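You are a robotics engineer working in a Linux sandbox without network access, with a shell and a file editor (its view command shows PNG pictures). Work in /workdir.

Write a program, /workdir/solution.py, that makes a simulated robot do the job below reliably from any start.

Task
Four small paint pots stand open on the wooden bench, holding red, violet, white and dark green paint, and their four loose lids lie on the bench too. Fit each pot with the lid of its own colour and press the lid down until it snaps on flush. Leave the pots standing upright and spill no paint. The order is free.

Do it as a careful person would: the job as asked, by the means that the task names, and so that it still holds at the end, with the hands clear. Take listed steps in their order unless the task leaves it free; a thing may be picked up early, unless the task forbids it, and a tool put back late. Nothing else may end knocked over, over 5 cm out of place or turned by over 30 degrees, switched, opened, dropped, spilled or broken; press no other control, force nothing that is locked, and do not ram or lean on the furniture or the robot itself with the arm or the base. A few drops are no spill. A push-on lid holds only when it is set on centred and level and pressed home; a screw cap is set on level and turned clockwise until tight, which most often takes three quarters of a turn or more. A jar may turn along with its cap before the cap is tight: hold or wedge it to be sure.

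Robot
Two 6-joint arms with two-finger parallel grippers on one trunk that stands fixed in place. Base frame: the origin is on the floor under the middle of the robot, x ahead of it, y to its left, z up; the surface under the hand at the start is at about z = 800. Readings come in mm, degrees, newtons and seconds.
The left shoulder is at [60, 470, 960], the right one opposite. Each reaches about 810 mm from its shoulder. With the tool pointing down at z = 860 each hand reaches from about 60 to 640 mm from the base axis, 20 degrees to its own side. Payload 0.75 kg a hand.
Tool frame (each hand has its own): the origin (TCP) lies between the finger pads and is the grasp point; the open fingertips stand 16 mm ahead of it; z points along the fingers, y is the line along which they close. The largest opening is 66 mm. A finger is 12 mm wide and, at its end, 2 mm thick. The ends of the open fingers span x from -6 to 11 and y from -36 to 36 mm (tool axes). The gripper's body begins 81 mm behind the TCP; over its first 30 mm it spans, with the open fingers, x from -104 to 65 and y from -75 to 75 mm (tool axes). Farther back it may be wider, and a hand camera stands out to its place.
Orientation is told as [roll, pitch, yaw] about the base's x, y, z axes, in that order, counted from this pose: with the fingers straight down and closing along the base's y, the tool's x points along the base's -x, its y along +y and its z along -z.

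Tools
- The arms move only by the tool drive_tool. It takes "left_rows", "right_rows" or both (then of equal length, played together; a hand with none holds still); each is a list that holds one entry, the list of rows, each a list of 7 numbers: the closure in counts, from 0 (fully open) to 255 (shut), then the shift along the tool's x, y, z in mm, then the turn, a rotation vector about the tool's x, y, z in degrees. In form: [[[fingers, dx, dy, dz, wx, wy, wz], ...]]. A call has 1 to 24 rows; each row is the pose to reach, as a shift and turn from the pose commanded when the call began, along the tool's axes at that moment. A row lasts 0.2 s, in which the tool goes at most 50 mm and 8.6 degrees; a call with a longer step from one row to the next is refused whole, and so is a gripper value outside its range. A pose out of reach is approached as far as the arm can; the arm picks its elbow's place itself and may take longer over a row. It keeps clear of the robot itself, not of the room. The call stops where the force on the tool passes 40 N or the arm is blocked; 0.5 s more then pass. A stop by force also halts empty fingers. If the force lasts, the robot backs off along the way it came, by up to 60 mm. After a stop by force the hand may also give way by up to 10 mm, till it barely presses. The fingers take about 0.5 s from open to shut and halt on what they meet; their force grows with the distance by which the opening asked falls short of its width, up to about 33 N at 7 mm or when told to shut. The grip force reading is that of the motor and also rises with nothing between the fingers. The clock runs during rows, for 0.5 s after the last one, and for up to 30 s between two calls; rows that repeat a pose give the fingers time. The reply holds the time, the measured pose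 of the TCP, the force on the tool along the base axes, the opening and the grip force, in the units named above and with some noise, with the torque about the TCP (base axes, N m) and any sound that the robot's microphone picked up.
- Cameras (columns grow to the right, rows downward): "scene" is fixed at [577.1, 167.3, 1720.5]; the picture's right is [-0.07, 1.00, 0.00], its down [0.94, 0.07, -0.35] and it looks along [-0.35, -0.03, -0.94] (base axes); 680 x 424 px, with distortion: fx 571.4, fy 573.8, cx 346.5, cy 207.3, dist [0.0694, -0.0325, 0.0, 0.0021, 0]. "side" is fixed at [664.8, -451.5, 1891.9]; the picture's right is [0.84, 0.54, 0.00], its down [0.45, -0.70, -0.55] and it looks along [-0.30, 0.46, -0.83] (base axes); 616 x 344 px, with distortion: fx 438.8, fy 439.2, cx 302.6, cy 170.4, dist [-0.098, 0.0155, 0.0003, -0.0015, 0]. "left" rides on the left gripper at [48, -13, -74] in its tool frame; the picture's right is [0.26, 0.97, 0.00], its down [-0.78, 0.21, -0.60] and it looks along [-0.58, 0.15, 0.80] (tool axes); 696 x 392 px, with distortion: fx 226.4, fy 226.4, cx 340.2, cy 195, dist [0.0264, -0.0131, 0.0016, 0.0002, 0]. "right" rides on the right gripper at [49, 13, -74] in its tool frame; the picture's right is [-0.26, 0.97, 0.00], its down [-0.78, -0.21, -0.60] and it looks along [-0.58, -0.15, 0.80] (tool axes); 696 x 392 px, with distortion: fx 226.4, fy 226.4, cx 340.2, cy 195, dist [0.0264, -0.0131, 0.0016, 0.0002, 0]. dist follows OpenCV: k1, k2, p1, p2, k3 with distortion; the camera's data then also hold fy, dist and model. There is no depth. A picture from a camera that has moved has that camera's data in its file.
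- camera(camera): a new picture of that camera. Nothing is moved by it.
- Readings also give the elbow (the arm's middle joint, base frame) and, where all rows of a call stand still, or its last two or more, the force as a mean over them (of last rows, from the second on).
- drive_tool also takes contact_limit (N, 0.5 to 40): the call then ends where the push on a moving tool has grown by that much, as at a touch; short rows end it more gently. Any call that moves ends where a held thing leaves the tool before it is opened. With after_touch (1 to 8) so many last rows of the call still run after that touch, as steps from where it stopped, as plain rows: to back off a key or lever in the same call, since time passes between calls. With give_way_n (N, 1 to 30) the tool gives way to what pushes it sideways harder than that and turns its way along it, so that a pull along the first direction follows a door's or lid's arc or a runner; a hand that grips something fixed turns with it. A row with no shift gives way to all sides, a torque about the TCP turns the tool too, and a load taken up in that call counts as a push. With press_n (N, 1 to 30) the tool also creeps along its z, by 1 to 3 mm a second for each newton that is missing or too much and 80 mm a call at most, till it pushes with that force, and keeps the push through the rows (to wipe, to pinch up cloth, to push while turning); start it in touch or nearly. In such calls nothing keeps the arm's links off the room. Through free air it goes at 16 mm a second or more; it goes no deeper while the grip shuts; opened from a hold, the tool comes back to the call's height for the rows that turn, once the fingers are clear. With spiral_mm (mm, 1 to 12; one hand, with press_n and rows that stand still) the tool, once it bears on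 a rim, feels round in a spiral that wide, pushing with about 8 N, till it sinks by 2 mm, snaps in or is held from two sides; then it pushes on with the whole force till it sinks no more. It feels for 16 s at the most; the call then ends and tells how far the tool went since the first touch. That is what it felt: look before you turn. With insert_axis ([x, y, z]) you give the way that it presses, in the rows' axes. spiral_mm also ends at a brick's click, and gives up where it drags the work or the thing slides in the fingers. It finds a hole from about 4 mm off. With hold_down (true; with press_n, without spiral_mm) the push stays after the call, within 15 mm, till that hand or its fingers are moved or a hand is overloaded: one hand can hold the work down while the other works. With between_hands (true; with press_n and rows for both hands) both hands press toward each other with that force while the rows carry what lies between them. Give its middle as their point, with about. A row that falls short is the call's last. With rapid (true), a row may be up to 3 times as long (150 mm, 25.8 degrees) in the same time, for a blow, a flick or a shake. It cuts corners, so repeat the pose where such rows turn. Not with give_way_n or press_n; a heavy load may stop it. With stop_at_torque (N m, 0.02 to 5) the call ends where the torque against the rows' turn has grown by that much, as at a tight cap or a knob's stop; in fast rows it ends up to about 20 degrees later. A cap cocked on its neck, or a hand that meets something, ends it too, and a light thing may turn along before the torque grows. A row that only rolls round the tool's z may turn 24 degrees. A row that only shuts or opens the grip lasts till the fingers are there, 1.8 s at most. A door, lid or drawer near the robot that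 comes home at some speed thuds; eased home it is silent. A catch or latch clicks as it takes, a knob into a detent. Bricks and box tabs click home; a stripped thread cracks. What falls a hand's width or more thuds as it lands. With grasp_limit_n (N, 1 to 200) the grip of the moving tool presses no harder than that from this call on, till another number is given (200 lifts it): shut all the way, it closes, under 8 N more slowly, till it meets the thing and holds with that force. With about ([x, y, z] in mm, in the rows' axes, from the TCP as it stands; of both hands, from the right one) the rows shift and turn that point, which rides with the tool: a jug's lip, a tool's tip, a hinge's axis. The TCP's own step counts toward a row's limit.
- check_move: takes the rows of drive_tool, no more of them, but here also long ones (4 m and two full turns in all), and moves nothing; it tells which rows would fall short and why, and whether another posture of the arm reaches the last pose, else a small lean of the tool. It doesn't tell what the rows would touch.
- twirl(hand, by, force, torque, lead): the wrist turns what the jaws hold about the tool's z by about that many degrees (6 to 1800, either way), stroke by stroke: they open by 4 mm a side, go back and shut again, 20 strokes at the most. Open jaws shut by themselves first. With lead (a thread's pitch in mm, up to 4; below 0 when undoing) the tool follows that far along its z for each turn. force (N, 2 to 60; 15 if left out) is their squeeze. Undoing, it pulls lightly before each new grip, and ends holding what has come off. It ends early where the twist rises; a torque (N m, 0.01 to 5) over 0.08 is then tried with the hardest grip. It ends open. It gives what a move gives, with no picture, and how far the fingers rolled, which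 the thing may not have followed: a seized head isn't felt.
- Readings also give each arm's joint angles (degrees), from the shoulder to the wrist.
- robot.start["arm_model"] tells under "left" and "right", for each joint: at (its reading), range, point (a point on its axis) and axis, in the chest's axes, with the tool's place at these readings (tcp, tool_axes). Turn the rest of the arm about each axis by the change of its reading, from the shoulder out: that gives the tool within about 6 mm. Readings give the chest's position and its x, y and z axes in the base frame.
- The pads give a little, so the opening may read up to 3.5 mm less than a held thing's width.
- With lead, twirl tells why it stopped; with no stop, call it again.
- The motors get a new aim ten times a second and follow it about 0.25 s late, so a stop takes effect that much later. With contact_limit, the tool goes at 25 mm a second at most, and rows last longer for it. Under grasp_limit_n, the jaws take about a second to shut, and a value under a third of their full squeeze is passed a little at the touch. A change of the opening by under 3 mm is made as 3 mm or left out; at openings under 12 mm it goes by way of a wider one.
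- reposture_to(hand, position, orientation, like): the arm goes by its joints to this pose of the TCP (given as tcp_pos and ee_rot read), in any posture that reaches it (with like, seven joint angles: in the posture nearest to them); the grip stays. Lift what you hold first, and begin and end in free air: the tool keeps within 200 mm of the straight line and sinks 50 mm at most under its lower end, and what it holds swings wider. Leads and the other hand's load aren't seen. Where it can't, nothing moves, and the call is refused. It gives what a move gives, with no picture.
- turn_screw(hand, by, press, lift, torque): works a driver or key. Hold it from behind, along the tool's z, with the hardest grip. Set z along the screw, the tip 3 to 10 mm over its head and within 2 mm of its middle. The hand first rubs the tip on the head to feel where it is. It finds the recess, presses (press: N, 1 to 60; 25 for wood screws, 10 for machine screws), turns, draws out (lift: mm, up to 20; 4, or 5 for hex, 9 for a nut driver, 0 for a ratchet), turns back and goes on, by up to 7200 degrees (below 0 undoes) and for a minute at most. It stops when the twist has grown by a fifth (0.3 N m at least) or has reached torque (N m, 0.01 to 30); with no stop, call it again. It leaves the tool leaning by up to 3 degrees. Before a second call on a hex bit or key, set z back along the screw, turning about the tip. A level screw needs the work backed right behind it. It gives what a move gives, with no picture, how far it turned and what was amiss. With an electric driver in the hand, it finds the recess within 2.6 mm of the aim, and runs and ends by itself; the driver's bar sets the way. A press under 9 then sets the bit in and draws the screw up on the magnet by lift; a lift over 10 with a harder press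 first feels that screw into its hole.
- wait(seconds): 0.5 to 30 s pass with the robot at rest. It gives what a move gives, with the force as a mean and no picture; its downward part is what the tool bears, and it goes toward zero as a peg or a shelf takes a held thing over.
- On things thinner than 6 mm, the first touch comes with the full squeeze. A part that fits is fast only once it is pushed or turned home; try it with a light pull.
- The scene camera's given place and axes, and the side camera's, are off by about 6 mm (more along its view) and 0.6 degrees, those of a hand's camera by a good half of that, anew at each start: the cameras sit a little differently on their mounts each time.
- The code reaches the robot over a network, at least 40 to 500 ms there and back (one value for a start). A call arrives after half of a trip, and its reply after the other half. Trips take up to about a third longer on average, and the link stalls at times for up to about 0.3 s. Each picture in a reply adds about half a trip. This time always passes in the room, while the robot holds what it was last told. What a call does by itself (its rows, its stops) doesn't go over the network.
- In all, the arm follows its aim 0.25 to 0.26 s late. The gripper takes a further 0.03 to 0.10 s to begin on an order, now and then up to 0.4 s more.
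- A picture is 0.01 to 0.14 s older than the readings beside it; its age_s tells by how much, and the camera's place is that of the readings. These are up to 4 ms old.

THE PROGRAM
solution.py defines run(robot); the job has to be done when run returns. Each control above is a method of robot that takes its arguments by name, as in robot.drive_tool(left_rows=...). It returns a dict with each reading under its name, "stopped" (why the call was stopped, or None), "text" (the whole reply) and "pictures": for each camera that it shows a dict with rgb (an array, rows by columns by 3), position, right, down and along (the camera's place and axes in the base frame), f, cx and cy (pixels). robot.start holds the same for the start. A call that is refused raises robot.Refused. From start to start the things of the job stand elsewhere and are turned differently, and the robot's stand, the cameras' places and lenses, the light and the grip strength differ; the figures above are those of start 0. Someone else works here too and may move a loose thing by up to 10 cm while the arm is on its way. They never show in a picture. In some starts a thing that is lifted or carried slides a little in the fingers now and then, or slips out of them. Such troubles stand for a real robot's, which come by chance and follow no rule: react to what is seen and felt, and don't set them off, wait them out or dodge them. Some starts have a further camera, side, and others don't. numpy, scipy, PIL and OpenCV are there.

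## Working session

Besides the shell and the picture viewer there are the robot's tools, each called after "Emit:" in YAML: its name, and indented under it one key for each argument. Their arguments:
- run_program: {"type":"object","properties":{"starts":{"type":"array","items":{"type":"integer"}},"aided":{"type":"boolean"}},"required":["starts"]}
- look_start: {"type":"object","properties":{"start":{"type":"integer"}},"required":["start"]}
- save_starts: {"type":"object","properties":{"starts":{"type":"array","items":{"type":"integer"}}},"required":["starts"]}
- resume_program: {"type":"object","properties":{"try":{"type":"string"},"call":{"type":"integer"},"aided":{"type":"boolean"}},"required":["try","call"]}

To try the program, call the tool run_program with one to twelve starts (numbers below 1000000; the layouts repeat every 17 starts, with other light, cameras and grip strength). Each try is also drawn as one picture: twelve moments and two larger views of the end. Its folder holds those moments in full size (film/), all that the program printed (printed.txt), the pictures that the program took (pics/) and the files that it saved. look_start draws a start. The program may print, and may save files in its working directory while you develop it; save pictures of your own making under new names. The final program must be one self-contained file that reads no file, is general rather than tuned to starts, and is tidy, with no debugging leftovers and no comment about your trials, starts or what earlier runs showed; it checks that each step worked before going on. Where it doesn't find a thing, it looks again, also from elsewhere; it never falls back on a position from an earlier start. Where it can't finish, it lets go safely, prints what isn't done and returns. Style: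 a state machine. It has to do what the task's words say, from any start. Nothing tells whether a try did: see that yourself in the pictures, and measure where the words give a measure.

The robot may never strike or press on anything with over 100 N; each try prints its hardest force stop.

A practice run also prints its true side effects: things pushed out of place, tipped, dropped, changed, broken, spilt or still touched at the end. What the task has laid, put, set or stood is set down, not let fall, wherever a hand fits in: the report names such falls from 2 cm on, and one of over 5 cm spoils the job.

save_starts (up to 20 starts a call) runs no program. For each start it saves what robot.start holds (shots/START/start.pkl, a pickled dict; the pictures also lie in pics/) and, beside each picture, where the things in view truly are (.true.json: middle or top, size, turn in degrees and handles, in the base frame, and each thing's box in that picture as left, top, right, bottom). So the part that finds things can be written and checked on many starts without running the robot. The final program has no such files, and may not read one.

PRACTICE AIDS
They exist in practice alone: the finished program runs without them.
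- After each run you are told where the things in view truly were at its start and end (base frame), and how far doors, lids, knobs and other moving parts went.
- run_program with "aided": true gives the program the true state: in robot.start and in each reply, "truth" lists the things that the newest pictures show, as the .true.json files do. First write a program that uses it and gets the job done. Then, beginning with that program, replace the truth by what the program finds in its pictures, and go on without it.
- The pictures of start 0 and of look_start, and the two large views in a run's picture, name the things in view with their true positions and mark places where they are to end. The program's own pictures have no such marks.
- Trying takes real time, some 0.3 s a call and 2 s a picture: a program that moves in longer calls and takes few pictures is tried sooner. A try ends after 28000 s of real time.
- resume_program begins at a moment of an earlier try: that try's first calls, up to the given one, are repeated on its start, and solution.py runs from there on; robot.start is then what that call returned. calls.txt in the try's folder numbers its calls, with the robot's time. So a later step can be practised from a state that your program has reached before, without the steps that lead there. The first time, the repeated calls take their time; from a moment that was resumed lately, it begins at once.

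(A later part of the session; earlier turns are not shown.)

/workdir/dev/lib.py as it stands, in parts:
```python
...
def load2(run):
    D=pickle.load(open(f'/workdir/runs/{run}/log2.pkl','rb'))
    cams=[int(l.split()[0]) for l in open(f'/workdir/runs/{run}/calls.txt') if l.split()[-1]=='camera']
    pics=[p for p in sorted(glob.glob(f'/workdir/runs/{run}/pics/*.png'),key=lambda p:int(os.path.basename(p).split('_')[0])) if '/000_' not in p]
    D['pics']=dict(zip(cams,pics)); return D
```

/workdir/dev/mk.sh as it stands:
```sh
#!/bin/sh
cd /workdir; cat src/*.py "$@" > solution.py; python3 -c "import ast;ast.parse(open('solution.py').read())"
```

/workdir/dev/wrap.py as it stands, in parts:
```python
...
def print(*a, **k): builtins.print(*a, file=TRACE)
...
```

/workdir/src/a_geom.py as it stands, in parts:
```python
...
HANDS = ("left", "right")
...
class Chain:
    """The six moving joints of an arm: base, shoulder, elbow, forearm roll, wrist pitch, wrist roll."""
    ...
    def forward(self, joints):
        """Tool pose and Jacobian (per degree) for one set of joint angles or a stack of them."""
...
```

```bash
cd /workdir; cat src/f_job.py
```

```text
# ---------------------------------------------------------------- what is known

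class Bench:
    """Where the pots and the loose lids were last seen."""

    def __init__(self):
        self.pots, self.lids = {}, {}  # by colour
        self.faces = {}  # the tops of the lids that have been handled, each in its four quarter turns
        self.closed = set()
        self.views = {}  # each hand's last survey
        self.decoys = []  # places where something only looked like a pot or a lid

    def is_adrift(self, colour):
        """A lid that has been handled and is not home may lie on any pot, or upside down with its colour faded."""
        return colour in self.faces and colour not in self.closed

    def stray(self, colour):
        """Whose lid it most likely is that lies upside down where the one of this colour was expected."""
        return min(filter(self.is_adrift, COLOURS), key=lambda other: (other != colour, other in self.lids), default=colour)

    def correct(self, expected, colour, lid):
        """One lid has turned up in the place of another, which may still lie beneath it."""
        if self.is_adrift(expected) or not self.is_adrift(colour):
            del self.lids[expected]
        self.lids[colour] = lid

    def recognise_any(self, colour, view, guess, reach):
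        """The top of a lid that is adrift, most likely the one of this colour."""
        for other in sorted(filter(self.is_adrift, COLOURS), key=lambda other: other != colour):
            face, lid = recognise(self.faces[other], view, guess, reach)
            if face:
                return face, lid
        raise Setback(f"the top of the {colour} lid is not seen")

    def could_be_pot(self, seen, colour):
        return seen.colour == colour and (seen.shape is OPEN_POT or seen.shape is LIDDED_POT and not self.is_adrift(colour))

    def could_be_lid(self, seen, colour):
        if any(distance(seen.place, lid) < 25 for other, lid in self.lids.items() if other != colour):
            return False
        if self.is_adrift(colour):
            return seen.shape is LOOSE_LID or seen.shape is LIDDED_POT and seen.colour == colour
        return seen.shape is LOOSE_LID and seen.colour == colour

    def update(self, known, colour, sightings):
        def merit(seen):
            unmoved = colour in known and distance(seen.place, known[colour]) < 25
            doubts = sum(distance(seen.place, decoy) < 25 for decoy in self.decoys)
            return seen.score + 0.3 * (seen.colour == colour) + unmoved - 0.3 * doubts

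        near = [seen for seen in sightings if colour not in known or distance(seen.place, known[colour]) < 130]
        best = max(near, key=merit, default=None)
        if best is not None and (merit(best) > 0.35 or best.colour == colour and best.score > 0.6):
            known[colour] = best.place

    def note(self, sightings):
        for colour in sorted(COLOURS, key=lambda colour: colour not in self.lids):
            self.update(self.pots, colour, [seen for seen in sightings if self.could_be_pot(seen, colour)])
            if colour not in self.closed:
                self.update(self.lids, colour, [seen for seen in sightings if self.could_be_lid(seen, colour)])

    def note_surveys(self):
        """Take in what the surveys show. While no lid has been handled, all else that looks like one is a decoy."""
        sightings = [seen for views in self.views.values() for seen in find_things(views, BENCH_AREA)]
        self.note(sightings)
        if not self.faces:
            known = [*self.pots.values(), *self.lids.values()]
            self.decoys += [seen.place for seen in sightings if all(distance(seen.place, place) > 25 for place in known)]

    def pick_station(self, arm, lean, colour):
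        return best_station(arm, planned_grip(lean), self.lids[colour], self.pots.values(),
                            lambda lid: 12 * clutter(self.views[arm.hand], tip_spots(lid)))

    def pot_station(self, arm, grip, pot):
        return best_station(arm, grip, on_top(pot), self.pots.values())

    def bare_station(self, arm, grip, near, onward):
        """An easy way to lay a lid on bare bench close to a place, where it suits an onward plan; or None."""
        pots = list(self.pots.values())
        taken = pots + list(self.lids.values())
        spots = [flat_pose(x, y, LOOSE_LID.height, yaw) for x, y, yaw in product(range(310, 470, 25), range(-350, 351, 25), (0, 45))]
        stations = []
        for spot in sorted(spots, key=lambda spot: distance(spot, near)):
            room = min((distance(spot, place) for place in taken), default=np.inf)
            if len(stations) < 50 and room > 72:
                litter = clutter(self.views[arm.hand], level_grid(around(spot, 42), BENCH_Z, 3.0))
                pickup = min(cost_of(best_station(onward.arm, planned_grip(onward.lean), spot, pots)), 20)
                cost = 30 * litter + 2 * pickup + distance(spot, near) / 30 + max(90 - room, 0) / 6
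                station = best_station(arm, grip, spot, pots, lambda lid: cost)
                stations += [station] if station else []
        return min(stations, key=lambda station: station.cost, default=None)


# ---------------------------------------------------------------- the job

class Job:
    """The state machine. Each state is a method that does one step, checks it and returns the next state."""

    PICKS, SEARCHES = 14, 4  # for each colour
    LANDINGS, SETBACKS = 7, 40
    PRESS_FORCES = (8, 14, 20, 26, 32, 38, 44)
    SUNK, SEATED = -4.0, 2.0  # between these heights, counted from a closed lid's, a lid has gone over the rim

    def __init__(self, robot):
        self.robot = robot
        self.arms = [Arm(robot, hand) for hand in HANDS]
        self.bench = Bench()
        self.count = Counter()
        self.doubts = {}  # by colour
        self.plan = self.colour = None
        self.station = None  # for the lid on the bench or on its pot, whichever comes next
        self.pot = None  # exact pose of the pot, as the working hand measured it

    def run(self):
        state = self.prepare
        while state:
            try:
                state = state()
            except (Setback, self.robot.Refused) as reason:
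                print(f"{state.__name__}: {reason}")
                state = self.recover if self.allows("setback", self.SETBACKS + 5) else None
        for colour in COLOURS:
            if colour not in self.bench.closed:
                print(f"Not done: the {colour} pot is not closed.")
            elif colour in self.doubts:
                print(f"Not sure: the {colour} lid {self.doubts[colour]}.")

    def allows(self, what, limit):
        self.count[what] += 1
        return self.count[what] <= limit

    @property
    def other(self):
        return self.arms[self.arm is self.arms[0]]

    def use(self, arm):
        self.arm = arm
        if not self.other.at_home:
            self.other.home()

    def tour(self, postures):
        views = []
        for posture in postures:
            self.arm.travel(posture)
            views.append(self.arm.look())
        return views

    def lose(self, known, what):
        self.bench.decoys.append(known.pop(self.colour))
        return Setback(f"the {self.colour} {what} is not where it was seen")

    def has_moved(self, known, views):
        """Take in close views of the present lid or pot and of its surroundings."""
        expected = known[self.colour]
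        self.bench.note(find_things(views, around(expected, 140)))
        return distance(known[self.colour], expected) > 20

    def examine_lid(self, view):
        """Exact pose of the lid below the hand, its face unless it lies upside down, and whether all of it shows."""
        bench, expected = self.bench, self.station.lid
        face, lid = recognise(bench.faces[self.colour], view, expected, 9) if self.colour in bench.faces else (None, None)
        askew = face and not lies_flat(lid)
        lid, share = (lid, 1.0) if askew else measure_lid(view, expected)
        if lid is None:
            raise self.lose(bench.lids, "lid")
        overturned = not face and is_underside(view, lid)
        colour = bench.stray(self.colour) if overturned else paint_of(view, lid, set(COLOURS) - bench.closed) or self.colour
        if colour != self.colour:
            bench.correct(self.colour, colour, lid)
            raise Setback(f"the {colour} lid lies where the {self.colour} one was expected")
        if overturned or askew:
            return lid, face, True
        whole = share > 0.7
        if whole or colour not in bench.faces:
            bench.faces[colour] = [LidFace(view, turned) for turned in quarters(lid)]
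        return lid, LidFace(view, lid), whole

    def lid_height(self):
        """How far the held lid stands above a closed one."""
        return (self.arm.tool @ self.arm.grip)[2, 3] - LIDDED_POT.height

    def is_cocked(self):
        return tilt_of(self.arm.tool @ self.arm.grip) > 5.5

    def is_seated(self):
        return self.SUNK <= self.lid_height() <= self.SEATED and not self.is_cocked()

    def lower_lid(self):
        self.arm.settle(self.arm.landing(self.arm.joints, shifted(self.station.lid, -2 * UP)))

    def ways(self, colour):
        """Each hand at each lean; a way that has been tried on this lid counts as harder."""
        return [Plan(colour, arm, lean, abs(lean) / 20 + 1.5 * (lean < 0) + 0.5 * self.count[colour, arm.hand, lean])
                for arm, lean in product(self.arms, LEANS) if arm.hand in self.bench.views]

    def delivery_cost(self, way):
        return cost_of(self.bench.pot_station(way.arm, planned_grip(way.lean), self.bench.pots[way.colour]))

    def onward_plan(self, colour):
        """The easiest way to take a lid from the middle to its pot."""
        plans = self.ways(colour)
        for plan in plans:
            plan.cost += cost_of(best_station(plan.arm, planned_grip(plan.lean), MIDDLE, [])) + self.delivery_cost(plan)
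        return min(plans, key=lambda plan: plan.cost)

    def plans(self, colour):
        """All ways to take a lid to its pot, straight or by way of the middle."""
        relay = self.onward_plan(colour).cost + 2.5 + 2 * self.count["relay", colour]
        plans = []
        for way in self.ways(colour):
            pick = way.cost + cost_of(self.bench.pick_station(way.arm, way.lean, colour))
            plans += [replace(way, cost=pick + self.delivery_cost(way)), replace(way, cost=pick + relay, relay=True)]
        return [plan for plan in plans if plan.cost < np.inf]

    def align_hands(self):
        """Make the hands agree on where the things stand that they have both seen."""
        left, right = (find_things(self.bench.views.get(hand, []), BENCH_AREA) for hand in HANDS)
        gaps = [pose_gap(first.place, second.place)[:3] for first, second in product(left, right)
                if (first.shape, first.colour) == (second.shape, second.colour) and distance(first.place, second.place) < 45]
        for arm in self.arms if gaps else []:
            arm.calibration.move_by(arm.side * np.median(gaps, 0) / 2)

    def aim_at_pot(self):
        grip = planned_grip(self.plan.lean) if self.arm.grip is None else self.arm.grip
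        self.station = self.bench.pot_station(self.arm, grip, self.bench.pots[self.colour] if self.pot is None else self.pot)
        if self.station is None:
            raise Setback(f"the hand cannot bring the {self.colour} lid to its pot")

    def aim_at_lid(self):
        self.station = self.bench.pick_station(self.arm, self.plan.lean, self.colour)
        if self.station is None:
            raise Setback(f"the hand cannot get at the {self.colour} lid")

    # ---- states

    def prepare(self):
        """Survey the bench with each hand; the same pictures show how that hand truly stands."""
        for arm in self.arms:
            if not arm.at_home:
                arm.home()
        for arm, poses in product(self.arms, (SURVEY, SECOND_SURVEY)):
            if arm.hand not in self.bench.views:
                self.use(arm)
                for view in self.tour(survey_postures(arm, poses)):
                    arm.calibration.add(view)
                if arm.calibration.solve():
                    self.bench.views[arm.hand] = list(arm.calibration.views)
        if not self.bench.views:
            raise Setback("the bench is not recognised")
        self.align_hands()
        self.bench.note_surveys()
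        return self.choose

    def choose(self):
        """Take the next colour, with the hand and the lean that suit both its lid and its pot."""
        bench = self.bench
        left = [colour for colour in COLOURS if colour not in bench.closed and self.count["pick", colour] < self.PICKS]
        found = [colour for colour in left if colour in bench.lids and colour in bench.pots]
        if self.count["setback"] > self.SETBACKS:
            return self.finish
        if any(self.allows(("search", colour), self.SEARCHES) for colour in left if colour not in found):
            return self.search
        plans = [plan for colour in found for plan in self.plans(colour)]
        if not plans:
            return self.search if left and self.allows("last search", self.SEARCHES) else self.finish
        # A lid that has fallen goes first, as it may lie on another lid or on a pot.
        order = {colour: self.count["pick", colour] - 8 * bench.is_adrift(colour) for colour in found}
        self.plan = min(plans, key=lambda plan: plan.cost + 2 * (plan.arm is not self.arm) + order[plan.colour])
        self.colour, self.pot = self.plan.colour, None
        self.count[self.colour, self.plan.arm.hand, self.plan.lean] += 1
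        self.count["relay", self.colour] += self.plan.relay
        self.use(self.plan.arm)
        return self.find_pot if on_bench(bench.lids[self.colour]) and not self.plan.relay else self.find_lid

    def search(self):
        """Look over the whole bench again, from other places each time."""
        self.count["search"] += 1
        poses = (SURVEY[1::2], SURVEY[::2], SECOND_SURVEY)[self.count["search"] % 3]
        for arm in (self.arm, self.other):
            if arm.hand in self.bench.views:
                self.use(arm)
                self.bench.views[arm.hand] = self.tour(survey_postures(arm, poses))
        self.bench.note_surveys()
        return self.choose

    def find_pot(self):
        """Measure the pot from postures close to the one that will set the lid on."""
        arm, self.pot = self.arm, None
        self.aim_at_pot()
        views = self.tour(lookouts(arm, self.station.joints, self.bench.pots[self.colour], OPEN_POT))
        arm.calibration.improve(views)
        if self.has_moved(self.bench.pots, views):
            if arm.grip is not None and self.allows(("follow", self.colour), 3):
                return self.find_pot
            raise Setback(f"the {self.colour} pot has been moved")
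        self.pot = measure_pot(views, self.bench.pots[self.colour])
        if self.pot is None:
            raise self.lose(self.bench.pots, "pot")
        self.bench.pots[self.colour] = self.pot
        return self.find_lid if arm.grip is None else self.set_on

    def find_lid(self):
        """See that the lid and what stands around it are still where they were."""
        self.aim_at_lid()
        views = self.tour(lookouts(self.arm, self.station.joints, self.bench.lids[self.colour], LOOSE_LID)[:2])
        if self.has_moved(self.bench.lids, views):
            raise Setback(f"the {self.colour} lid has been moved")
        self.aim_at_lid()
        return self.grasp

    def grasp(self):
        """Take the lid by two sides, with the fingertips down on the bench."""
        arm, grip = self.arm, planned_grip(self.plan.lean)
        arm.travel(arm.raised(self.station.joints, 22))
        lid, face, whole = self.examine_lid(arm.look())
        self.count["pick", self.colour] += 1
        self.count["landing"] = self.count["search", self.colour] = 0
        arm.descend(lid @ inverse(grip), touching=lies_flat(lid))
        arm.set_fingers(SHUT)
        if abs(arm.opening - 2 * LID_RADIUS + 1) > 2.5:
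            raise Setback(f"the fingers did not close on the {self.colour} lid")
        arm.grip, arm.face = grip, face
        arm.look()
        if (inverse(grip) @ arm.grip)[2, 3] < -4:
            arm.let_go()
            raise Setback(f"the fingers hold only the edge of the {self.colour} lid")
        del self.bench.lids[self.colour]
        if face and not on_bench(lid) and distance(lid, self.bench.pots[self.colour]) < 20 and self.is_seated():
            self.station.lid = on_top(lid)
            return self.press
        arm.rise()
        return self.turn_over if face is None else self.bring if whole and not self.plan.relay else self.put_down

    def turn_over(self):
        """Hold an overturned lid out to the other hand, which takes it from its top."""
        giver, taker = self.arm, self.other
        offering, waiting, lid = meeting(giver, taker)
        giver.travel(offering)
        taker.travel(waiting)
        try:
            for reach, standoff in ((25, 30), (8, 12), (6, -2)):
                face, lid = self.bench.recognise_any(self.colour, taker.look(), lid, reach)
                taker.reach(facing(lid, standoff))
            taker.set_fingers(SHUT)
            if not taker.holds_lid:
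                raise Setback(f"the other hand did not get the {self.colour} lid")
            taker.grip, taker.face = planned_grip(0), face
            self.arm = taker
        finally:
            self.other.let_go()
            self.other.reach(nudged(self.other.tool, [0, 0, -50, 0, 0, 0]))
            self.other.home()
        taker.look()
        return self.put_down

    def bring(self):
        """Take the lid to a place over its pot and a little beyond, from where one picture shows them both."""
        arm = self.arm
        if self.pot is None:
            return self.find_pot
        self.aim_at_pot()
        peep = arm.joints_for(nudged(self.station.lid, [22 - self.plan.lean / 2, 0, 28, 0, 0, 0]) @ inverse(arm.grip))
        arm.travel(arm.raised(self.station.joints, 28) if peep is None else peep)
        seen = measure_pot([arm.look()], self.pot, least_sight=0.2)
        return self.find_pot if seen is None or distance(seen, self.pot) > 2.5 else self.set_on

    def set_on(self):
        """Line the lid up just over the rim and lower it lightly."""
        arm = self.arm
        if not self.allows("landing", self.LANDINGS):
            raise Setback(f"the {self.colour} lid does not go on")
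        self.aim_at_pot()
        goal = self.station.lid
        arm.travel(arm.swung(self.station.joints, 22))
        arm.move([arm.swung(self.station.joints, 11)], 5)
        arm.line_up(shifted(goal, LID_OVERLAP * UP))
        self.lower_lid()
        arm.look()
        lid, height = arm.tool @ arm.grip, self.lid_height()
        centred = distance(lid, goal) < (5 if height < self.SEATED else 2.2)
        return self.press if arm.snapped or centred and height < 5.5 and not self.is_cocked() else self.bring

    def press(self):
        """Press harder step by step until the lid snaps; not hard, though, on one that tips or stays up on the rim."""
        arm, posture = self.arm, self.arm.joints
        rim_force = 20 if self.count["landing"] <= 2 else 26
        for force in self.PRESS_FORCES:
            if arm.snapped or not arm.bear(posture, force) or arm.snapped:
                break
            arm.look()
            if self.is_cocked() or self.lid_height() < self.SUNK or self.lid_height() > self.SEATED and force >= rim_force:
                break
        arm.relax()
        if arm.snapped:
            return self.release
        if not self.is_seated():
            return self.bring
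        # A seated lid is never lifted again: if it holds after all, the pot would come with it.
        return self.regrip if self.allows(("regrip", self.colour), 2) else self.release

    def regrip(self):
        """Let a seated lid that will not snap settle by itself, and take hold of it again."""
        arm = self.arm
        held = arm.grip, arm.face
        arm.let_go()
        arm.set_fingers(SHUT)
        arm.grip, arm.face = held
        arm.look()
        return self.press

    def release(self):
        arm = self.arm
        if arm.holds_lid and self.lid_height() > self.SEATED:
            self.lower_lid()
        self.bench.closed.add(self.colour)
        if not arm.snapped:
            self.doubts[self.colour] = "was pressed hard, but not heard to snap"
        arm.let_go()
        arm.rise()
        return self.check

    def check(self):
        """The lid has to be seen level and at the height of a closed one, from here or from elsewhere."""
        arm, goal = self.arm, self.station.lid
        for posture in [None, *lookouts(arm, arm.joints, goal, LIDDED_POT)]:
            view = arm.look() if posture is None else self.tour([posture])[0]
            lid = recognise(self.bench.faces[self.colour], view, goal, 10)[1]
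            if lid is not None and abs(lid[2, 3] - goal[2, 3]) < 1.8 and tilt_of(lid) < 2.5:
                print(f"The {self.colour} lid sits flush on its pot.")
                return self.choose
        self.doubts[self.colour] = "was not seen flush"
        return self.choose

    def put_down(self):
        """Lay the held lid on bare bench: close by if this hand is to take it up again, else in the middle."""
        arm, bench = self.arm, self.bench
        onward = self.onward_plan(self.colour) if self.colour in bench.pots else self.plan
        near = arm.tool if onward.arm is arm and not self.plan.relay else MIDDLE
        station = bench.bare_station(arm, arm.grip, near, onward) or bench.bare_station(arm, planned_grip(16), near, onward)
        if station is None:
            raise Setback("there is no room to lay the lid down")
        arm.travel(arm.raised(station.joints, 12))
        arm.settle(arm.raised(station.joints, -3))
        arm.let_go()
        bench.lids[self.colour] = station.lid
        arm.rise()
        return self.choose

    def recover(self):
        """Set down what is held and get clear."""
        arm = self.arm
        if arm.snapped:
            return self.release
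        if arm.grip is not None and arm.holds_lid:
            return self.put_down
        arm.let_go()
        arm.rise()
        return self.choose if self.bench.views else self.prepare

    def finish(self):
        for arm in self.arms:
            if not arm.at_home:
                arm.home()
        return None


def run(robot):
    Job(robot).run()
```

```bash
cd /workdir; sh dev/mk.sh dev/wrap.py; wc -l solution.py; ls runs | tail -15; cat dev/land.sh
```

```text
1656 solution.py
025_start57
025_start58
025_start59
025_start61
025_start62
026_start63
026_start64
026_start65
026_start66
026_start67
026_start68
026_start70
026_start73
026_start74
026_start75
#!/bin/sh
# landings and presses in brief
for r in "$@"; do echo "== $r"; grep -E "set_on|line_up|look.* T |heard|measure (lidded|pot 1)|^[a-z_]+: |STOP|Not |^calls|Traceback|Error" /workdir/runs/$r/trace.txt | sed -E 's/ +/ /g; s/w52.[0-9] \[[^]]*\]//; s/dyaw [-0-9.]+ //; s/\.0([] ,])/\1/g' | cut -c1-170; done
```

Emit:
run_program:
  starts: [86,100,101,102,103,104,105,106,107,108]
  aided: false

```text
start 86: the simulator could not run this start; take another

start 100: the program ran to its end; ended at 511 s after 261 calls; force stops 0; side effects: none; picture: runs/027_start100/film.png
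truly, at the start (base frame, mm): red paint pot middle [458.0, 320.0, 830.0], turned 16.0 degrees; violet paint pot middle [456.0, 176.0, 830.0], turned -101.0 degrees; white paint pot middle [444.0, -12.0, 830.0], turned -33.0 degrees; dark green paint pot middle [389.0, -217.0, 830.0], turned 44.0 degrees; dark green pot lid middle [370.0, -20.0, 804.0], turned -90.0 degrees; white pot lid middle [370.0, -140.0, 804.0], turned -90.0 degrees; violet pot lid middle [370.0, 220.0, 804.0], turned -90.0 degrees; red pot lid middle [370.0, 100.0, 804.0], turned -90.0 degrees; fine brush middle [487.0, 123.0, 803.0], turned 73.0 degrees; agate burnisher middle [518.0, -260.0, 806.0], turned 90.0 degrees; finished olive panel middle [615.0, -65.0, 809.0], turned -92.0 degrees; varnish brush middle [547.0, -273.0, 806.0], turned 90.0 degrees; gessoed panel middle [615.0, 215.0, 809.0], turned -91.0 degrees; bole brush middle [575.0, -270.0, 805.0], turned 90.0 degrees; gilded panel middle [615.0, 75.0, 809.0], turned -89.0 degrees; bare lime panel middle [615.0, 355.0, 809.0], turned -88.0 degrees
truly, at the end (base frame, mm): red paint pot middle [456.0, 320.0, 830.0], turned 15.0 degrees; violet paint pot middle [455.0, 177.0, 830.0], turned -102.0 degrees; white paint pot middle [442.0, -9.0, 830.0], turned -33.0 degrees; dark green paint pot middle [388.0, -219.0, 830.0], turned 43.0 degrees; red pot lid middle [456.0, 320.0, 860.0], turned 18.0 degrees; dark green pot lid middle [388.0, -219.0, 860.0], turned -46.0 degrees; violet pot lid middle [455.0, 177.0, 860.0], turned -102.0 degrees; sanding block middle [570.0, -440.0, 815.0], turned 0.0 degrees; agate burnisher middle [518.0, -260.0, 806.0], turned 90.0 degrees; water mister trigger middle [575.0, -654.0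, 980.0], turned to -0.0 degrees (shut 0.0, open 20.0); sponge middle [570.0, -520.0, 816.0]; varnish brush middle [547.0, -273.0, 806.0], turned 90.0 degrees; bole brush middle [575.0, -270.0, 805.0], turned 90.0 degrees; bare lime panel middle [615.0, 355.0, 809.0], turned -88.0 degrees; drying rack middle [630.0, 570.0, 850.0], turned -90.0 degrees; teaspoon middle [565.0, -585.0, 807.0], turned 0.0 degrees
truly, parts that move: water mister trigger turns from 0 (shut) to 20 (open) degrees: -0 at the start, -0 to -0 on the way, -0 at the end; light box power button slides from 0 (shut) to 2 (open) mm: -0 at the start, -0 to -0 on the way, -0 at the end
4 flush;

start 101: the simulator could not run this start; take another

start 102: the program ran to its end; ended at 773 s after 383 calls; force stops 0; side effects: none; picture: runs/027_start102/film.png
truly, at the start (base frame, mm): red paint pot middle [411.0, 381.0, 830.0], turned -137.0 degrees; violet paint pot middle [467.0, 197.0, 830.0], turned 81.0 degrees; white paint pot middle [472.0, 10.0, 830.0], turned 154.0 degrees; dark green paint pot middle [460.0, -117.0, 830.0], turned -94.0 degrees; white pot lid middle [370.0, -90.0, 804.0], turned -90.0 degrees; dark green pot lid middle [370.0, 30.0, 804.0], turned -90.0 degrees; red pot lid middle [370.0, 150.0, 804.0], turned -90.0 degrees; violet pot lid middle [370.0, 270.0, 804.0], turned -90.0 degrees; agate burnisher middle [518.0, -210.0, 806.0], turned 90.0 degrees; fine brush middle [436.0, 242.0, 803.0], turned -105.0 degrees; varnish brush middle [547.0, -223.0, 806.0], turned 90.0 degrees; bole brush middle [575.0, -220.0, 805.0], turned 90.0 degrees; finished olive panel middle [615.0, -15.0, 809.0], turned -92.0 degrees; flat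 gesso brush middle [625.0, -220.0, 808.0], turned 90.0 degrees; gilded panel middle [615.0, 125.0, 809.0], turned -89.0 degrees; gesso lid middle [725.0, -140.0, 858.0], turned -90.0 degrees
truly, at the end (base frame, mm): red paint pot middle [411.0, 381.0, 830.0], turned -138.0 degrees; violet paint pot middle [467.0, 198.0, 830.0], turned 80.0 degrees; white paint pot middle [471.0, 8.0, 830.0], turned 154.0 degrees; dark green paint pot middle [459.0, -119.0, 830.0], turned -95.0 degrees; red pot lid middle [411.0, 381.0, 860.0], turned -47.0 degrees; fine brush middle [436.0, 242.0, 803.0], turned -105.0 degrees; violet pot lid middle [467.0, 198.0, 860.0], turned -100.0 degrees; water mister trigger middle [575.0, -604.0, 980.0], turned to -0.0 degrees (shut 0.0, open 20.0); sanding block middle [570.0, -390.0, 815.0], turned 0.0 degrees; sponge middle [570.0, -470.0, 816.0]; dark green pot lid middle [459.0, -119.0, 860.0], turned -94.0 degrees; agate burnisher middle [518.0, -210.0, 806.0], turned 90.0 degrees; water mister middle [575.0, -635.0, 912.0], turned -90.0 degrees; teaspoon middle [565.0, -535.0, 807.0], turned 0.0 degrees; varnish brush middle [547.0, -223.0, 806.0], turned 90.0 degrees; stirring stick middle [515.0, -660.0, 802.0], turned -90.0 degrees
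truly, parts that move: water mister trigger turns from 0 (shut) to 20 (open) degrees: -0 at the start, -0 to -0 on the way, -0 at the end; light box power button slides from 0 (shut) to 2 (open) mm: -0 at the start, -0 to -0 on the way, -0 at the end
4 flush; set_on: the lid has slipped out of the fingers

start 103: the simulator could not run this start; take another

start 104: the program ran to its end; ended at 846 s after 440 calls; force stops 1, the hardest at 40 N; side effects: none; picture: runs/027_start104/film.png
truly, at the start (base frame, mm): red paint pot middle [466.0, 331.0, 830.0], turned 89.0 degrees; violet paint pot middle [453.0, 77.0, 830.0], turned -90.0 degrees; white paint pot middle [451.0, -81.0, 830.0], turned 18.0 degrees; dark green paint pot middle [423.0, -256.0, 830.0], turned -3.0 degrees; white pot lid middle [370.0, -140.0, 804.0], turned -90.0 degrees; dark green pot lid middle [370.0, -20.0, 804.0], turned -90.0 degrees; red pot lid middle [370.0, 100.0, 804.0], turned -90.0 degrees; violet pot lid middle [370.0, 220.0, 804.0], turned -90.0 degrees; fine brush middle [490.0, 34.0, 803.0], turned 85.0 degrees; agate burnisher middle [518.0, -260.0, 806.0], turned 90.0 degrees; varnish brush middle [547.0, -273.0, 806.0], turned 90.0 degrees; finished olive panel middle [615.0, -65.0, 809.0], turned -92.0 degrees; gilded panel middle [615.0, 75.0, 809.0], turned -89.0 degrees; bole brush middle [575.0, -270.0, 805.0], turned 90.0 degrees
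truly, at the end (base frame, mm): red paint pot middle [467.0, 331.0, 830.0], turned 90.0 degrees; violet paint pot middle [452.0, 78.0, 830.0], turned -91.0 degrees; white paint pot middle [451.0, -82.0, 830.0], turned 17.0 degrees; dark green paint pot middle [423.0, -257.0, 830.0], turned -5.0 degrees; red pot lid middle [467.0, 331.0, 860.0], turned -90.0 degrees; dark green pot lid middle [423.0, -257.0, 860.0], turned 85.0 degrees; agate burnisher middle [518.0, -260.0, 806.0], turned 90.0 degrees; sanding block middle [570.0, -440.0, 815.0], turned 0.0 degrees; water mister trigger middle [575.0, -654.0, 980.0], turned to -0.0 degrees (shut 0.0, open 20.0); sponge middle [570.0, -520.0, 816.0]; varnish brush middle [547.0, -273.0, 806.0], turned 90.0 degrees; violet pot lid middle [452.0, 78.0, 860.0], turned -91.0 degrees; bole brush middle [575.0, -270.0, 805.0], turned 90.0 degrees; white pot lid middle [451.0, -82.0, 860.0], turned 18.0 degrees; bare lime panel middle [615.0, 355.0, 809.0], turned -88.0 degrees
truly, parts that move: brush drawer slides from 0 (shut) to 340 (open) mm: 0 at the start, 0 to 0 on the way, 0 at the end; water mister trigger turns from 0 (shut) to 20 (open) degrees: -0 at the start, -0 to -0 on the way, -0 at the end; gilding drawer slides from 0 (shut) to 340 (open) mm: 0 at the start, 0 to 0 on the way, 0 at the end; light box power button slides from 0 (shut) to 2 (open) mm: -0 at the start, -0 to -0 on the way, -0 at the end; card drawer slides from 0 (shut) to 340 (open) mm: 0 at the start, 0 to 0 on the way, 0 at the end
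4 flush; set_on: the lid has slipped out of the fingers

start 105: the simulator could not run this start; take another

start 106: the simulator could not run this start; take another

start 107: the program ran to its end; ended at 536 s after 272 calls; force stops 1, the hardest at 40 N; side effects: none; picture: runs/027_start107/film.png
truly, at the start (base frame, mm): red paint pot middle [369.0, 249.0, 830.0], turned -28.0 degrees; violet paint pot middle [454.0, 80.0, 830.0], turned 135.0 degrees; white paint pot middle [461.0, -91.0, 830.0], turned 76.0 degrees; dark green paint pot middle [442.0, -185.0, 830.0], turned 171.0 degrees; dark green pot lid middle [370.0, -70.0, 804.0], turned -90.0 degrees; white pot lid middle [370.0, -190.0, 804.0], turned -90.0 degrees; red pot lid middle [370.0, 50.0, 804.0], turned -90.0 degrees; fine brush middle [390.0, 89.0, 803.0], turned -45.0 degrees; violet pot lid middle [370.0, 170.0, 804.0], turned -90.0 degrees; agate burnisher middle [518.0, -310.0, 806.0], turned 90.0 degrees; finished olive panel middle [615.0, -115.0, 809.0], turned -92.0 degrees; varnish brush middle [547.0, -323.0, 806.0], turned 90.0 degrees; gessoed panel middle [615.0, 165.0, 809.0], turned -91.0 degrees; gilded panel middle [615.0, 25.0, 809.0], turned -89.0 degrees; bole brush middle [575.0, -320.0, 805.0], turned 90.0 degrees; flat gesso brush middle [625.0, -320.0, 808.0], turned 90.0 degrees
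truly, at the end (base frame, mm): red paint pot middle [370.0, 249.0, 830.0], turned -29.0 degrees; violet paint pot middle [463.0, 72.0, 830.0], turned 134.0 degrees; white paint pot middle [460.0, -91.0, 830.0], turned 76.0 degrees; dark green paint pot middle [441.0, -186.0, 830.0], turned 171.0 degrees; red pot lid middle [370.0, 249.0, 860.0], turned -118.0 degrees; dark green pot lid middle [441.0, -186.0, 860.0], turned -9.0 degrees; agate burnisher middle [518.0, -310.0, 806.0], turned 90.0 degrees; varnish brush middle [547.0, -323.0, 806.0], turned 90.0 degrees; sanding block middle [570.0, -490.0, 815.0], turned 0.0 degrees; bole brush middle [575.0, -320.0, 805.0], turned 90.0 degrees; sponge middle [570.0, -570.0, 816.0]; drying rack middle [630.0, 520.0, 850.0], turned -90.0 degrees; white pot lid middle [460.0, -91.0, 860.0], turned -14.0 degrees; fine brush middle [390.0, 89.0, 803.0], turned -45.0 degrees; violet pot lid middle [463.0, 72.0, 860.0], turned 135.0 degrees
truly, parts that move: water mister trigger turns from 0 (shut) to 20 (open) degrees: -0 at the start, -0 to -0 on the way, -0 at the end; light box power button slides from 0 (shut) to 2 (open) mm: -0 at the start, -0 to -0 on the way, -0 at the end
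4 flush;

start 108: the program ran to its end; ended at 522 s after 270 calls; force stops 0; side effects: none; picture: runs/027_start108/film.png
truly, at the start (base frame, mm): red paint pot middle [466.0, 250.0, 830.0], turned -172.0 degrees; violet paint pot middle [467.0, 94.0, 830.0], turned -2.0 degrees; white paint pot middle [482.0, -12.0, 830.0], turned 148.0 degrees; dark green paint pot middle [453.0, -145.0, 830.0], turned -123.0 degrees; violet pot lid middle [370.0, 170.0, 804.0], turned -90.0 degrees; dark green pot lid middle [370.0, -70.0, 804.0], turned -90.0 degrees; white pot lid middle [370.0, -190.0, 804.0], turned -90.0 degrees; fine brush middle [518.0, 136.0, 817.0], turned 173.0 degrees; red pot lid middle [370.0, 50.0, 804.0], turned -90.0 degrees; gessoed panel middle [615.0, 165.0, 809.0], turned -91.0 degrees; bare lime panel middle [615.0, 305.0, 809.0], turned -88.0 degrees; gilded panel middle [615.0, 25.0, 809.0], turned -89.0 degrees; agate burnisher middle [518.0, -310.0, 806.0], turned 90.0 degrees; finished olive panel middle [615.0, -115.0, 809.0], turned -92.0 degrees
truly, at the end (base frame, mm): red paint pot middle [465.0, 250.0, 830.0], turned -171.0 degrees; violet paint pot middle [467.0, 95.0, 830.0], turned -2.0 degrees; white paint pot middle [481.0, -14.0, 830.0], turned 148.0 degrees; dark green paint pot middle [452.0, -146.0, 830.0], turned -123.0 degrees; red pot lid middle [465.0, 250.0, 860.0], turned -81.0 degrees; agate burnisher middle [518.0, -310.0, 806.0], turned 90.0 degrees; dark green pot lid middle [452.0, -146.0, 860.0], turned -122.0 degrees; varnish brush middle [547.0, -323.0, 806.0], turned 90.0 degrees; sanding block middle [570.0, -490.0, 815.0], turned 0.0 degrees; bole brush middle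 [575.0, -320.0, 805.0], turned 90.0 degrees; sponge middle [570.0, -570.0, 816.0]; violet pot lid middle [467.0, 95.0, 860.0], turned -3.0 degrees; drying rack middle [630.0, 520.0, 850.0], turned -90.0 degrees; water mister trigger middle [575.0, -704.0, 980.0], turned to -0.0 degrees (shut 0.0, open 20.0)
truly, parts that move: gilding drawer slides from 0 (shut) to 340 (open) mm: 0 at the start, 0 to 0 on the way, 0 at the end; light box power button slides from 0 (shut) to 2 (open) mm: -0 at the start, -0 to -0 on the way, -0 at the end; water mister trigger turns from 0 (shut) to 20 (open) degrees: -0 at the start, -0 to -0 on the way, -0 at the end; card drawer slides from 0 (shut) to 340 (open) mm: 0 at the start, 0 to 0 on the way, 0 at the end
4 flush;
```

```bash
cd /workdir; grep -nE "violet" runs/027_start107/trace.txt | head -30; echo; awk '/find_pot violet/,/sits flush/' runs/027_start107/trace.txt | cut -c1-200 | head -80
```

```text
92:[216] find_pot violet left (0, 2.2, '') 
94:[225] find_lid violet left (0, 2.2, '') 
95:[232] grasp violet left (0, 2.2, '') c1.5 q[ 44.  28.  99.  -1.  54. 133.]
101:[242] bring violet left (0, 2.2, '') 
104:[246] set_on violet left (0, 2.2, '') c0.6 q[44. 48. 51. -1. 83. -2.]
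109:[255] press violet left (0, 2.2, '') 
119:[266] release violet left (0, 2.2, '') 
121:[269] check violet left (0, 2.2, '') 
124:The violet lid sits flush on its pot.
125:[271] choose violet left (0, 2.2, '') 
126:[271] finish violet left (0, 2.2, '') 
127:calls 272 real 773 {('relay', 'white'): 0, ('pick', 'white'): 1, ('relay', 'dark green'): 0, ('pick', 'dark green'): 1, ('relay', 'red'): 0, ('pick', 'red'): 1, ('relay', 'violet'): 0, ('pick', 'violet'): 1}

[216] find_pot violet left (0, 2.2, '') 
    measure [460.35  77.04 859.51] gap [ 0.35  0.04 -0.09 -0.   -0.   -0.63]
[225] find_lid violet left (0, 2.2, '') 
[232] grasp violet left (0, 2.2, '') c1.5 q[ 44.  28.  99.  -1.  54. 133.]
    look 236  w65.6 [] 
    measure [376.28 167.38 806.89] gap [ 0.28  0.38 -0.11 -0.03 -0.02 -0.17]
      share 0.95
    bear 0 F[ 2.2 -2.8  6.2] moved [ 0.79 -2.07  4.69] dq [ 0.07 -0.52 -0.18  0.14  0.15 -0.38]
    look 241 lid-goal [ 1.82  0.35 -0.34  0.47  0.11 -0.08] grip [ 1.9 -0.6 -0.5  0.1 -0.4  0.2] w52.7 [0.76, 0.77] 
[242] bring violet left (0, 2.2, '') 
    look 246 lid-goal [ 16.89 -13.43  27.07   0.32   0.42  -0.12] grip [ 1.9 -0.6 -0.6 -0.2 -0.1  0.1] w52.7 [0.66, 0.66] 
    measure [460.4   77.11 859.62] gap [0.06 0.08 0.12 0.   0.   0.13]
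[246] set_on violet left (0, 2.2, '') c0.6 q[44. 48. 51. -1. 83. -2.]
    look 252 lid-goal [ 0.67 -0.39  7.7  -1.05 -0.87 -0.04] grip [ 1.9 -0.6 -0.6 -0.2 -0.3  0. ] w52.7 [0.66, 0.66] 
    line_up 3 calls [ 0.19  0.09  0.   -0.76 -0.57 -0.04] gap 4.1
    bear 0 F[ 4.9 -4.3  1.8] moved [ 0.75 -0.43  2.65] dq [-0.02 -0.18 -0.17 -0.02  0.05 -0.01]
    look 255 lid-goal [ 0.13  0.11  0.56 -0.53 -0.45 -0.05] grip [ 1.9 -0.6 -0.6 -0.1 -0.3  0. ] w52.7 [0.66, 0.66] 
[255] press violet left (0, 2.2, '') 
    bear 8 F[-3.3  2.7  8.3] moved [-0.  -0.1 -0.2] dq [ 0.01  0.03 -0.02  0.   -0.01  0.01]
    look 258 lid-goal [ 0.2  -0.15  0.34 -0.31 -0.22 -0.05] grip [ 2.  -0.6 -0.6 -0.1 -0.   0. ] w52.7 [0.68, 0.68] 
    bear 14 F[-12.2  11.6   7.3] moved [ 0.2 -0.5 -0.2] dq [-0.01  0.15 -0.24  0.1   0.1  -0.03]
    look 261 lid-goal [ 0.41 -0.47  0.29 -0.21 -0.18 -0.01] grip [ 2.  -0.6 -0.6 -0.   0.1  0. ] w52.7 [0.67, 0.67] 
    bear 20 F[-15.4  13.4  10.1] moved [ 0.71 -0.4  -0.52] dq [-0.05  0.54 -0.92  0.09  0.68 -0.07]
    look 264 lid-goal [ 0.94 -0.21  0.41  0.06  0.13  0.  ] grip [ 1.9 -0.6 -0.5 -0.   0.2  0.1] w52.7 [0.66, 0.66] 
      STOP 265 stopped in row 5 (left hand): the force on the tool passed its limit at 40 N (the readings are from after the stop); the commanded pose is now the measured one
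       heard: snap
    bear 26 F[ 6.2 -7.5  2.6] moved [-0.  -0.2 -1.5] dq [-0.02  0.21 -0.1   0.1  -0.   -0.04]
[266] release violet left (0, 2.2, '') 
    bear 0 F[-11.3  12.   -5.2] moved [ 2.49 -2.48 10.97] dq [-0.   -0.58 -1.01  0.02  0.48 -0.01]
[269] check violet left (0, 2.2, '') 
    look 271  w65.6 [] 
    recognise [0.76, 0.31, 0.25, 0.23] [ 9.32 -7.73 -0.22  0.23  0.93 -0.08]
The violet lid sits flush on its pot.
```

View /workdir/runs/027_start100/film.png

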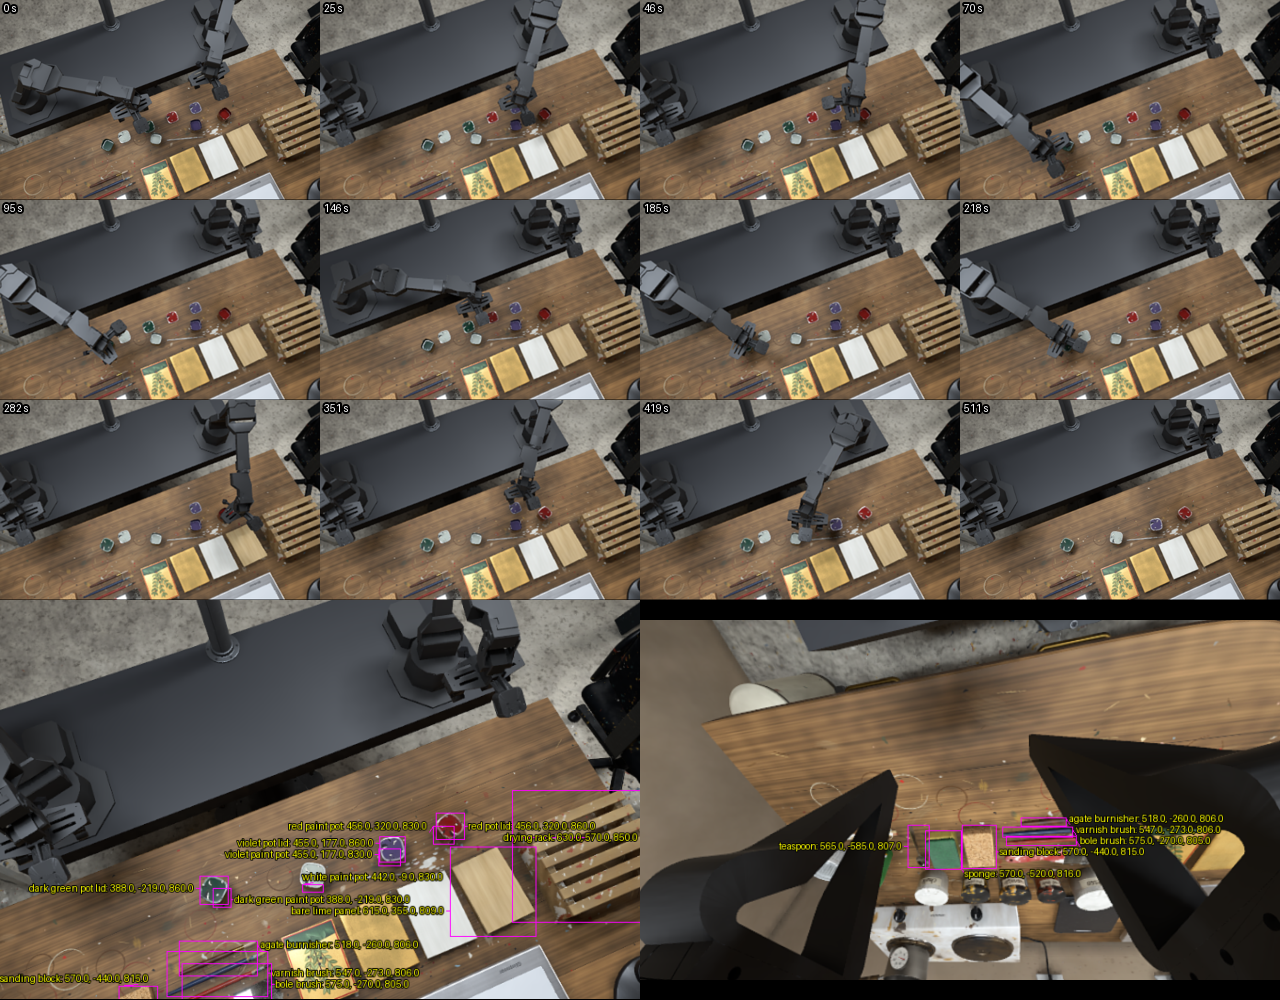

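```bash
cd /workdir; cat dev/lib.py | head -60; sed -n '255,275p' runs/027_start107/calls.txt | cut -c1-400
```

```text
import glob,pickle,sys,time
exec(''.join(open(f).read() for f in sorted(glob.glob('/workdir/src/*.py'))))
np.set_printoptions(precision=2,suppress=True,linewidth=200)
def rpy2R(r): return Rotation.from_euler('xyz',r,degrees=True).as_matrix()@TOOL_DOWN
def mkviews(run,h):
    L=pickle.load(open(f'/workdir/runs/{run}/log.pkl','rb')); st=L['start']; ch=Chain(st,h)
    seat=inverse(ch.tool)@View(st['pictures'][h]).pose
    cal=Calibration(ch,seat); V=[]
    for tag,c,r in L['shots']:
        if c!=h: continue
        v=View(r['pictures'][h]); v.tag=tag; v.read=r['read']; v.truth=r.get('truth')
        v.joints,v.miss=ch.approach(v.pose@inverse(seat),np.array(r['read'][h+'_joint angles'])[ch.MOVING])
        w=r['read'][h+'_gripper_width']
        v.free=1-v.hidden_by([carry(inverse(seat),finger_points(s,w)) for s in (1,-1)],8)
        V.append(v)
    return cal,V,L
def calviews(run,h,k=1):
    cal,V,L=mkviews(run,h); cal.values=pickle.load(open(f'/workdir/runs/{run}/cal.pkl','rb'))[h][k]
    for v in V:
        v.pose=cal.tool(v.joints)@cal.seat()
        v.free=1-v.hidden_by([carry(inverse(cal.seat()),finger_points(s,v.read[h+'_gripper_width'])) for s in (1,-1)],5)
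    return cal,V,L
def draw(v,T,r,sc=3,n=130,col=(0,255,255)):
    c=v.project(T[:3,3]); o=np.rint(c).astype(int)-n//2
    im=cv2.warpAffine(v.rgb,np.array([[sc,0,-o[0]*sc],[0,sc,-o[1]*sc]],float),(n*sc,n*sc),flags=cv2.INTER_CUBIC)
    for p in (v.project(carry(T,outline(r,48)[0]))-o)*sc: cv2.circle(im,tuple(np.rint(p*16).astype(int)),12,col,-1,cv2.LINE_AA,4)
    return im
def grid(ims,cols,out='/tmp/c.png'):
    ims=list(ims)+[ims[0]*0]*(-len(ims)%cols)
    cv2.imwrite(out,np.vstack([np.hstack(ims[i:i+cols]) for i in range(0,len(ims),cols)])[...,::-1])
import json,os
def mk(d):
    v=View.__new__(View); v.__dict__=dict(d); v.grey=v.rgb.astype(np.float32).mean(2); return v
def load2(run):
    D=pickle.load(open(f'/workdir/runs/{run}/log2.pkl','rb'))
    cams=[int(l.split()[0]) for l in open(f'/workdir/runs/{run}/calls.txt') if l.split()[-1]=='camera']
    pics=[p for p in sorted(glob.glob(f'/workdir/runs/{run}/pics/*.png'),key=lambda p:int(os.path.basename(p).split('_')[0])) if '/000_' not in p]
    D['pics']=dict(zip(cams,pics)); return D
255 501.7 s camera
256 506.1 s drive_tool
257 507.3 s wait
258 507.5 s camera
259 511.8 s drive_tool
260 513.0 s wait
261 513.2 s camera
262 517.5 s drive_tool
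263 518.7 s wait
264 518.9 s camera
265 522.1 s drive_tool
266 523.2 s drive_tool
267 524.9 s drive_tool
268 527.3 s drive_tool
269 529.4 s drive_tool
270 530.8 s wait
271 531.0 s camera
272 535.9 s reposture_to
```

```bash
cd /workdir; cat > dev/t51.py <<'E'
from lib import *
for run,lo,hi in [a.split(':') for a in sys.argv[1:]]:
    D=load2(run); print(run)
    ch={h:Chain(D['start'],h) for h in HANDS}
    for e in D['log']:
        if int(lo)<=e['n']<=int(hi) and e['kind'] in('send','bear'):
            c=ch[e['hand']]
            print(e['n'],e['kind'],e.get('ok',''),'tool',c.forward(e['joints'])[0][:3,3],'aim',c.forward(e['aim'])[0][:3,3],'lead',e['aim']-e['joints'],e.get('F',''))
E
cd dev; python3 t51.py 027_start107:253:269; grep -n STOP ../runs/02[5-7]*/trace.txt | cut -c1-120
```

```text
027_start107
253 send True tool [454.6  82.5 874.1] aim [456.91  80.43 887.86] lead [-0.02 -1.29 -0.24  0.02 -0.09 -0.03] 
253 bear  tool [454.6  82.5 874.1] aim [456.91  80.43 887.86] lead [-0.02 -1.29 -0.24  0.02 -0.09 -0.03] [ 4.9 -4.3  1.8]
256 send True tool [454.6  82.4 874. ] aim [455.33  82.26 873.87] lead [-0.04  0.1  -0.16  0.01 -0.03 -0.05] 
256 bear  tool [454.6  82.4 874. ] aim [455.33  82.26 873.87] lead [-0.04  0.1  -0.16  0.01 -0.03 -0.05] [-3.3  2.7  8.3]
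259 send True tool [454.8  82.  874. ] aim [454.48  83.08 870.18] lead [-0.02  0.26  0.25 -0.09 -0.14 -0.01] 
259 bear  tool [454.8  82.  874. ] aim [454.48  83.08 870.18] lead [-0.02  0.26  0.25 -0.09 -0.14 -0.01] [-12.2  11.6   7.3]
262 send True tool [455.3  82.1 873.7] aim [453.6   83.92 866.5 ] lead [ 0.02  0.16  1.1  -0.08 -0.73  0.03] 
262 bear  tool [455.3  82.1 873.7] aim [453.6   83.92 866.5 ] lead [ 0.02  0.16  1.1  -0.08 -0.73  0.03] [-15.4  13.4  10.1]
265 send False tool [454.6  82.3 872.7] aim [454.6  82.3 872.7] lead [0. 0. 0. 0. 0. 0.] 
265 bear  tool [454.6  82.3 872.7] aim [454.6  82.3 872.7] lead [0. 0. 0. 0. 0. 0.] [ 6.2 -7.5  2.6]
266 send True tool [456.9  80.9 876.3] aim [457.62  79.84 889.14] lead [ 0.03 -1.67  0.64 -0.01 -0.49  0.03] 
267 send True tool [458.8  79.  882.2] aim [459.39  78.97 887.83] lead [-0.03 -0.9   0.61 -0.02 -0.51 -0.03] 
267 bear  tool [458.8  79.  882.2] aim [459.39  78.97 887.83] lead [-0.03 -0.9   0.61 -0.02 -0.51 -0.03] [-11.3  12.   -5.2]
268 send True tool [458.7  79.  882.4] aim [459.39  78.97 887.83] lead [-0.04 -0.87  0.59 -0.02 -0.52 -0.04] 
269 send True tool [460.1  77.9 912. ] aim [461.12  77.14 915.41] lead [-0.02 -0.21 -0.25  0.01 -0.03 -0.03] 
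../runs/025_start50/trace.txt:135:      STOP 300 stopped in row 5 (left hand): the held thing left the tool; the command
../runs/025_start61/trace.txt:18:      STOP 93 stopped in row 9 (left hand): the held thing left the tool; the commanded
../runs/026_start64/trace.txt:93:      STOP 218 stopped in row 6 (left hand): the force on the tool passed its limit at 
../runs/026_start74/trace.txt:62:      STOP 173 stopped in row 5 (right hand): the force on the tool passed its limit at
../runs/027_start102/trace.txt:79:      STOP 204 stopped in row 1 (left hand): the held thing left the tool; the command
../runs/027_start104/trace.txt:61:      STOP 163 stopped in row 5 (right hand): the force on the tool passed its limit a
../runs/027_start104/trace.txt:104:      STOP 242 stopped in row 20 (right hand): the held thing left the tool; the comm
../runs/027_start107/trace.txt:116:      STOP 265 stopped in row 5 (left hand): the force on the tool passed its limit a
```

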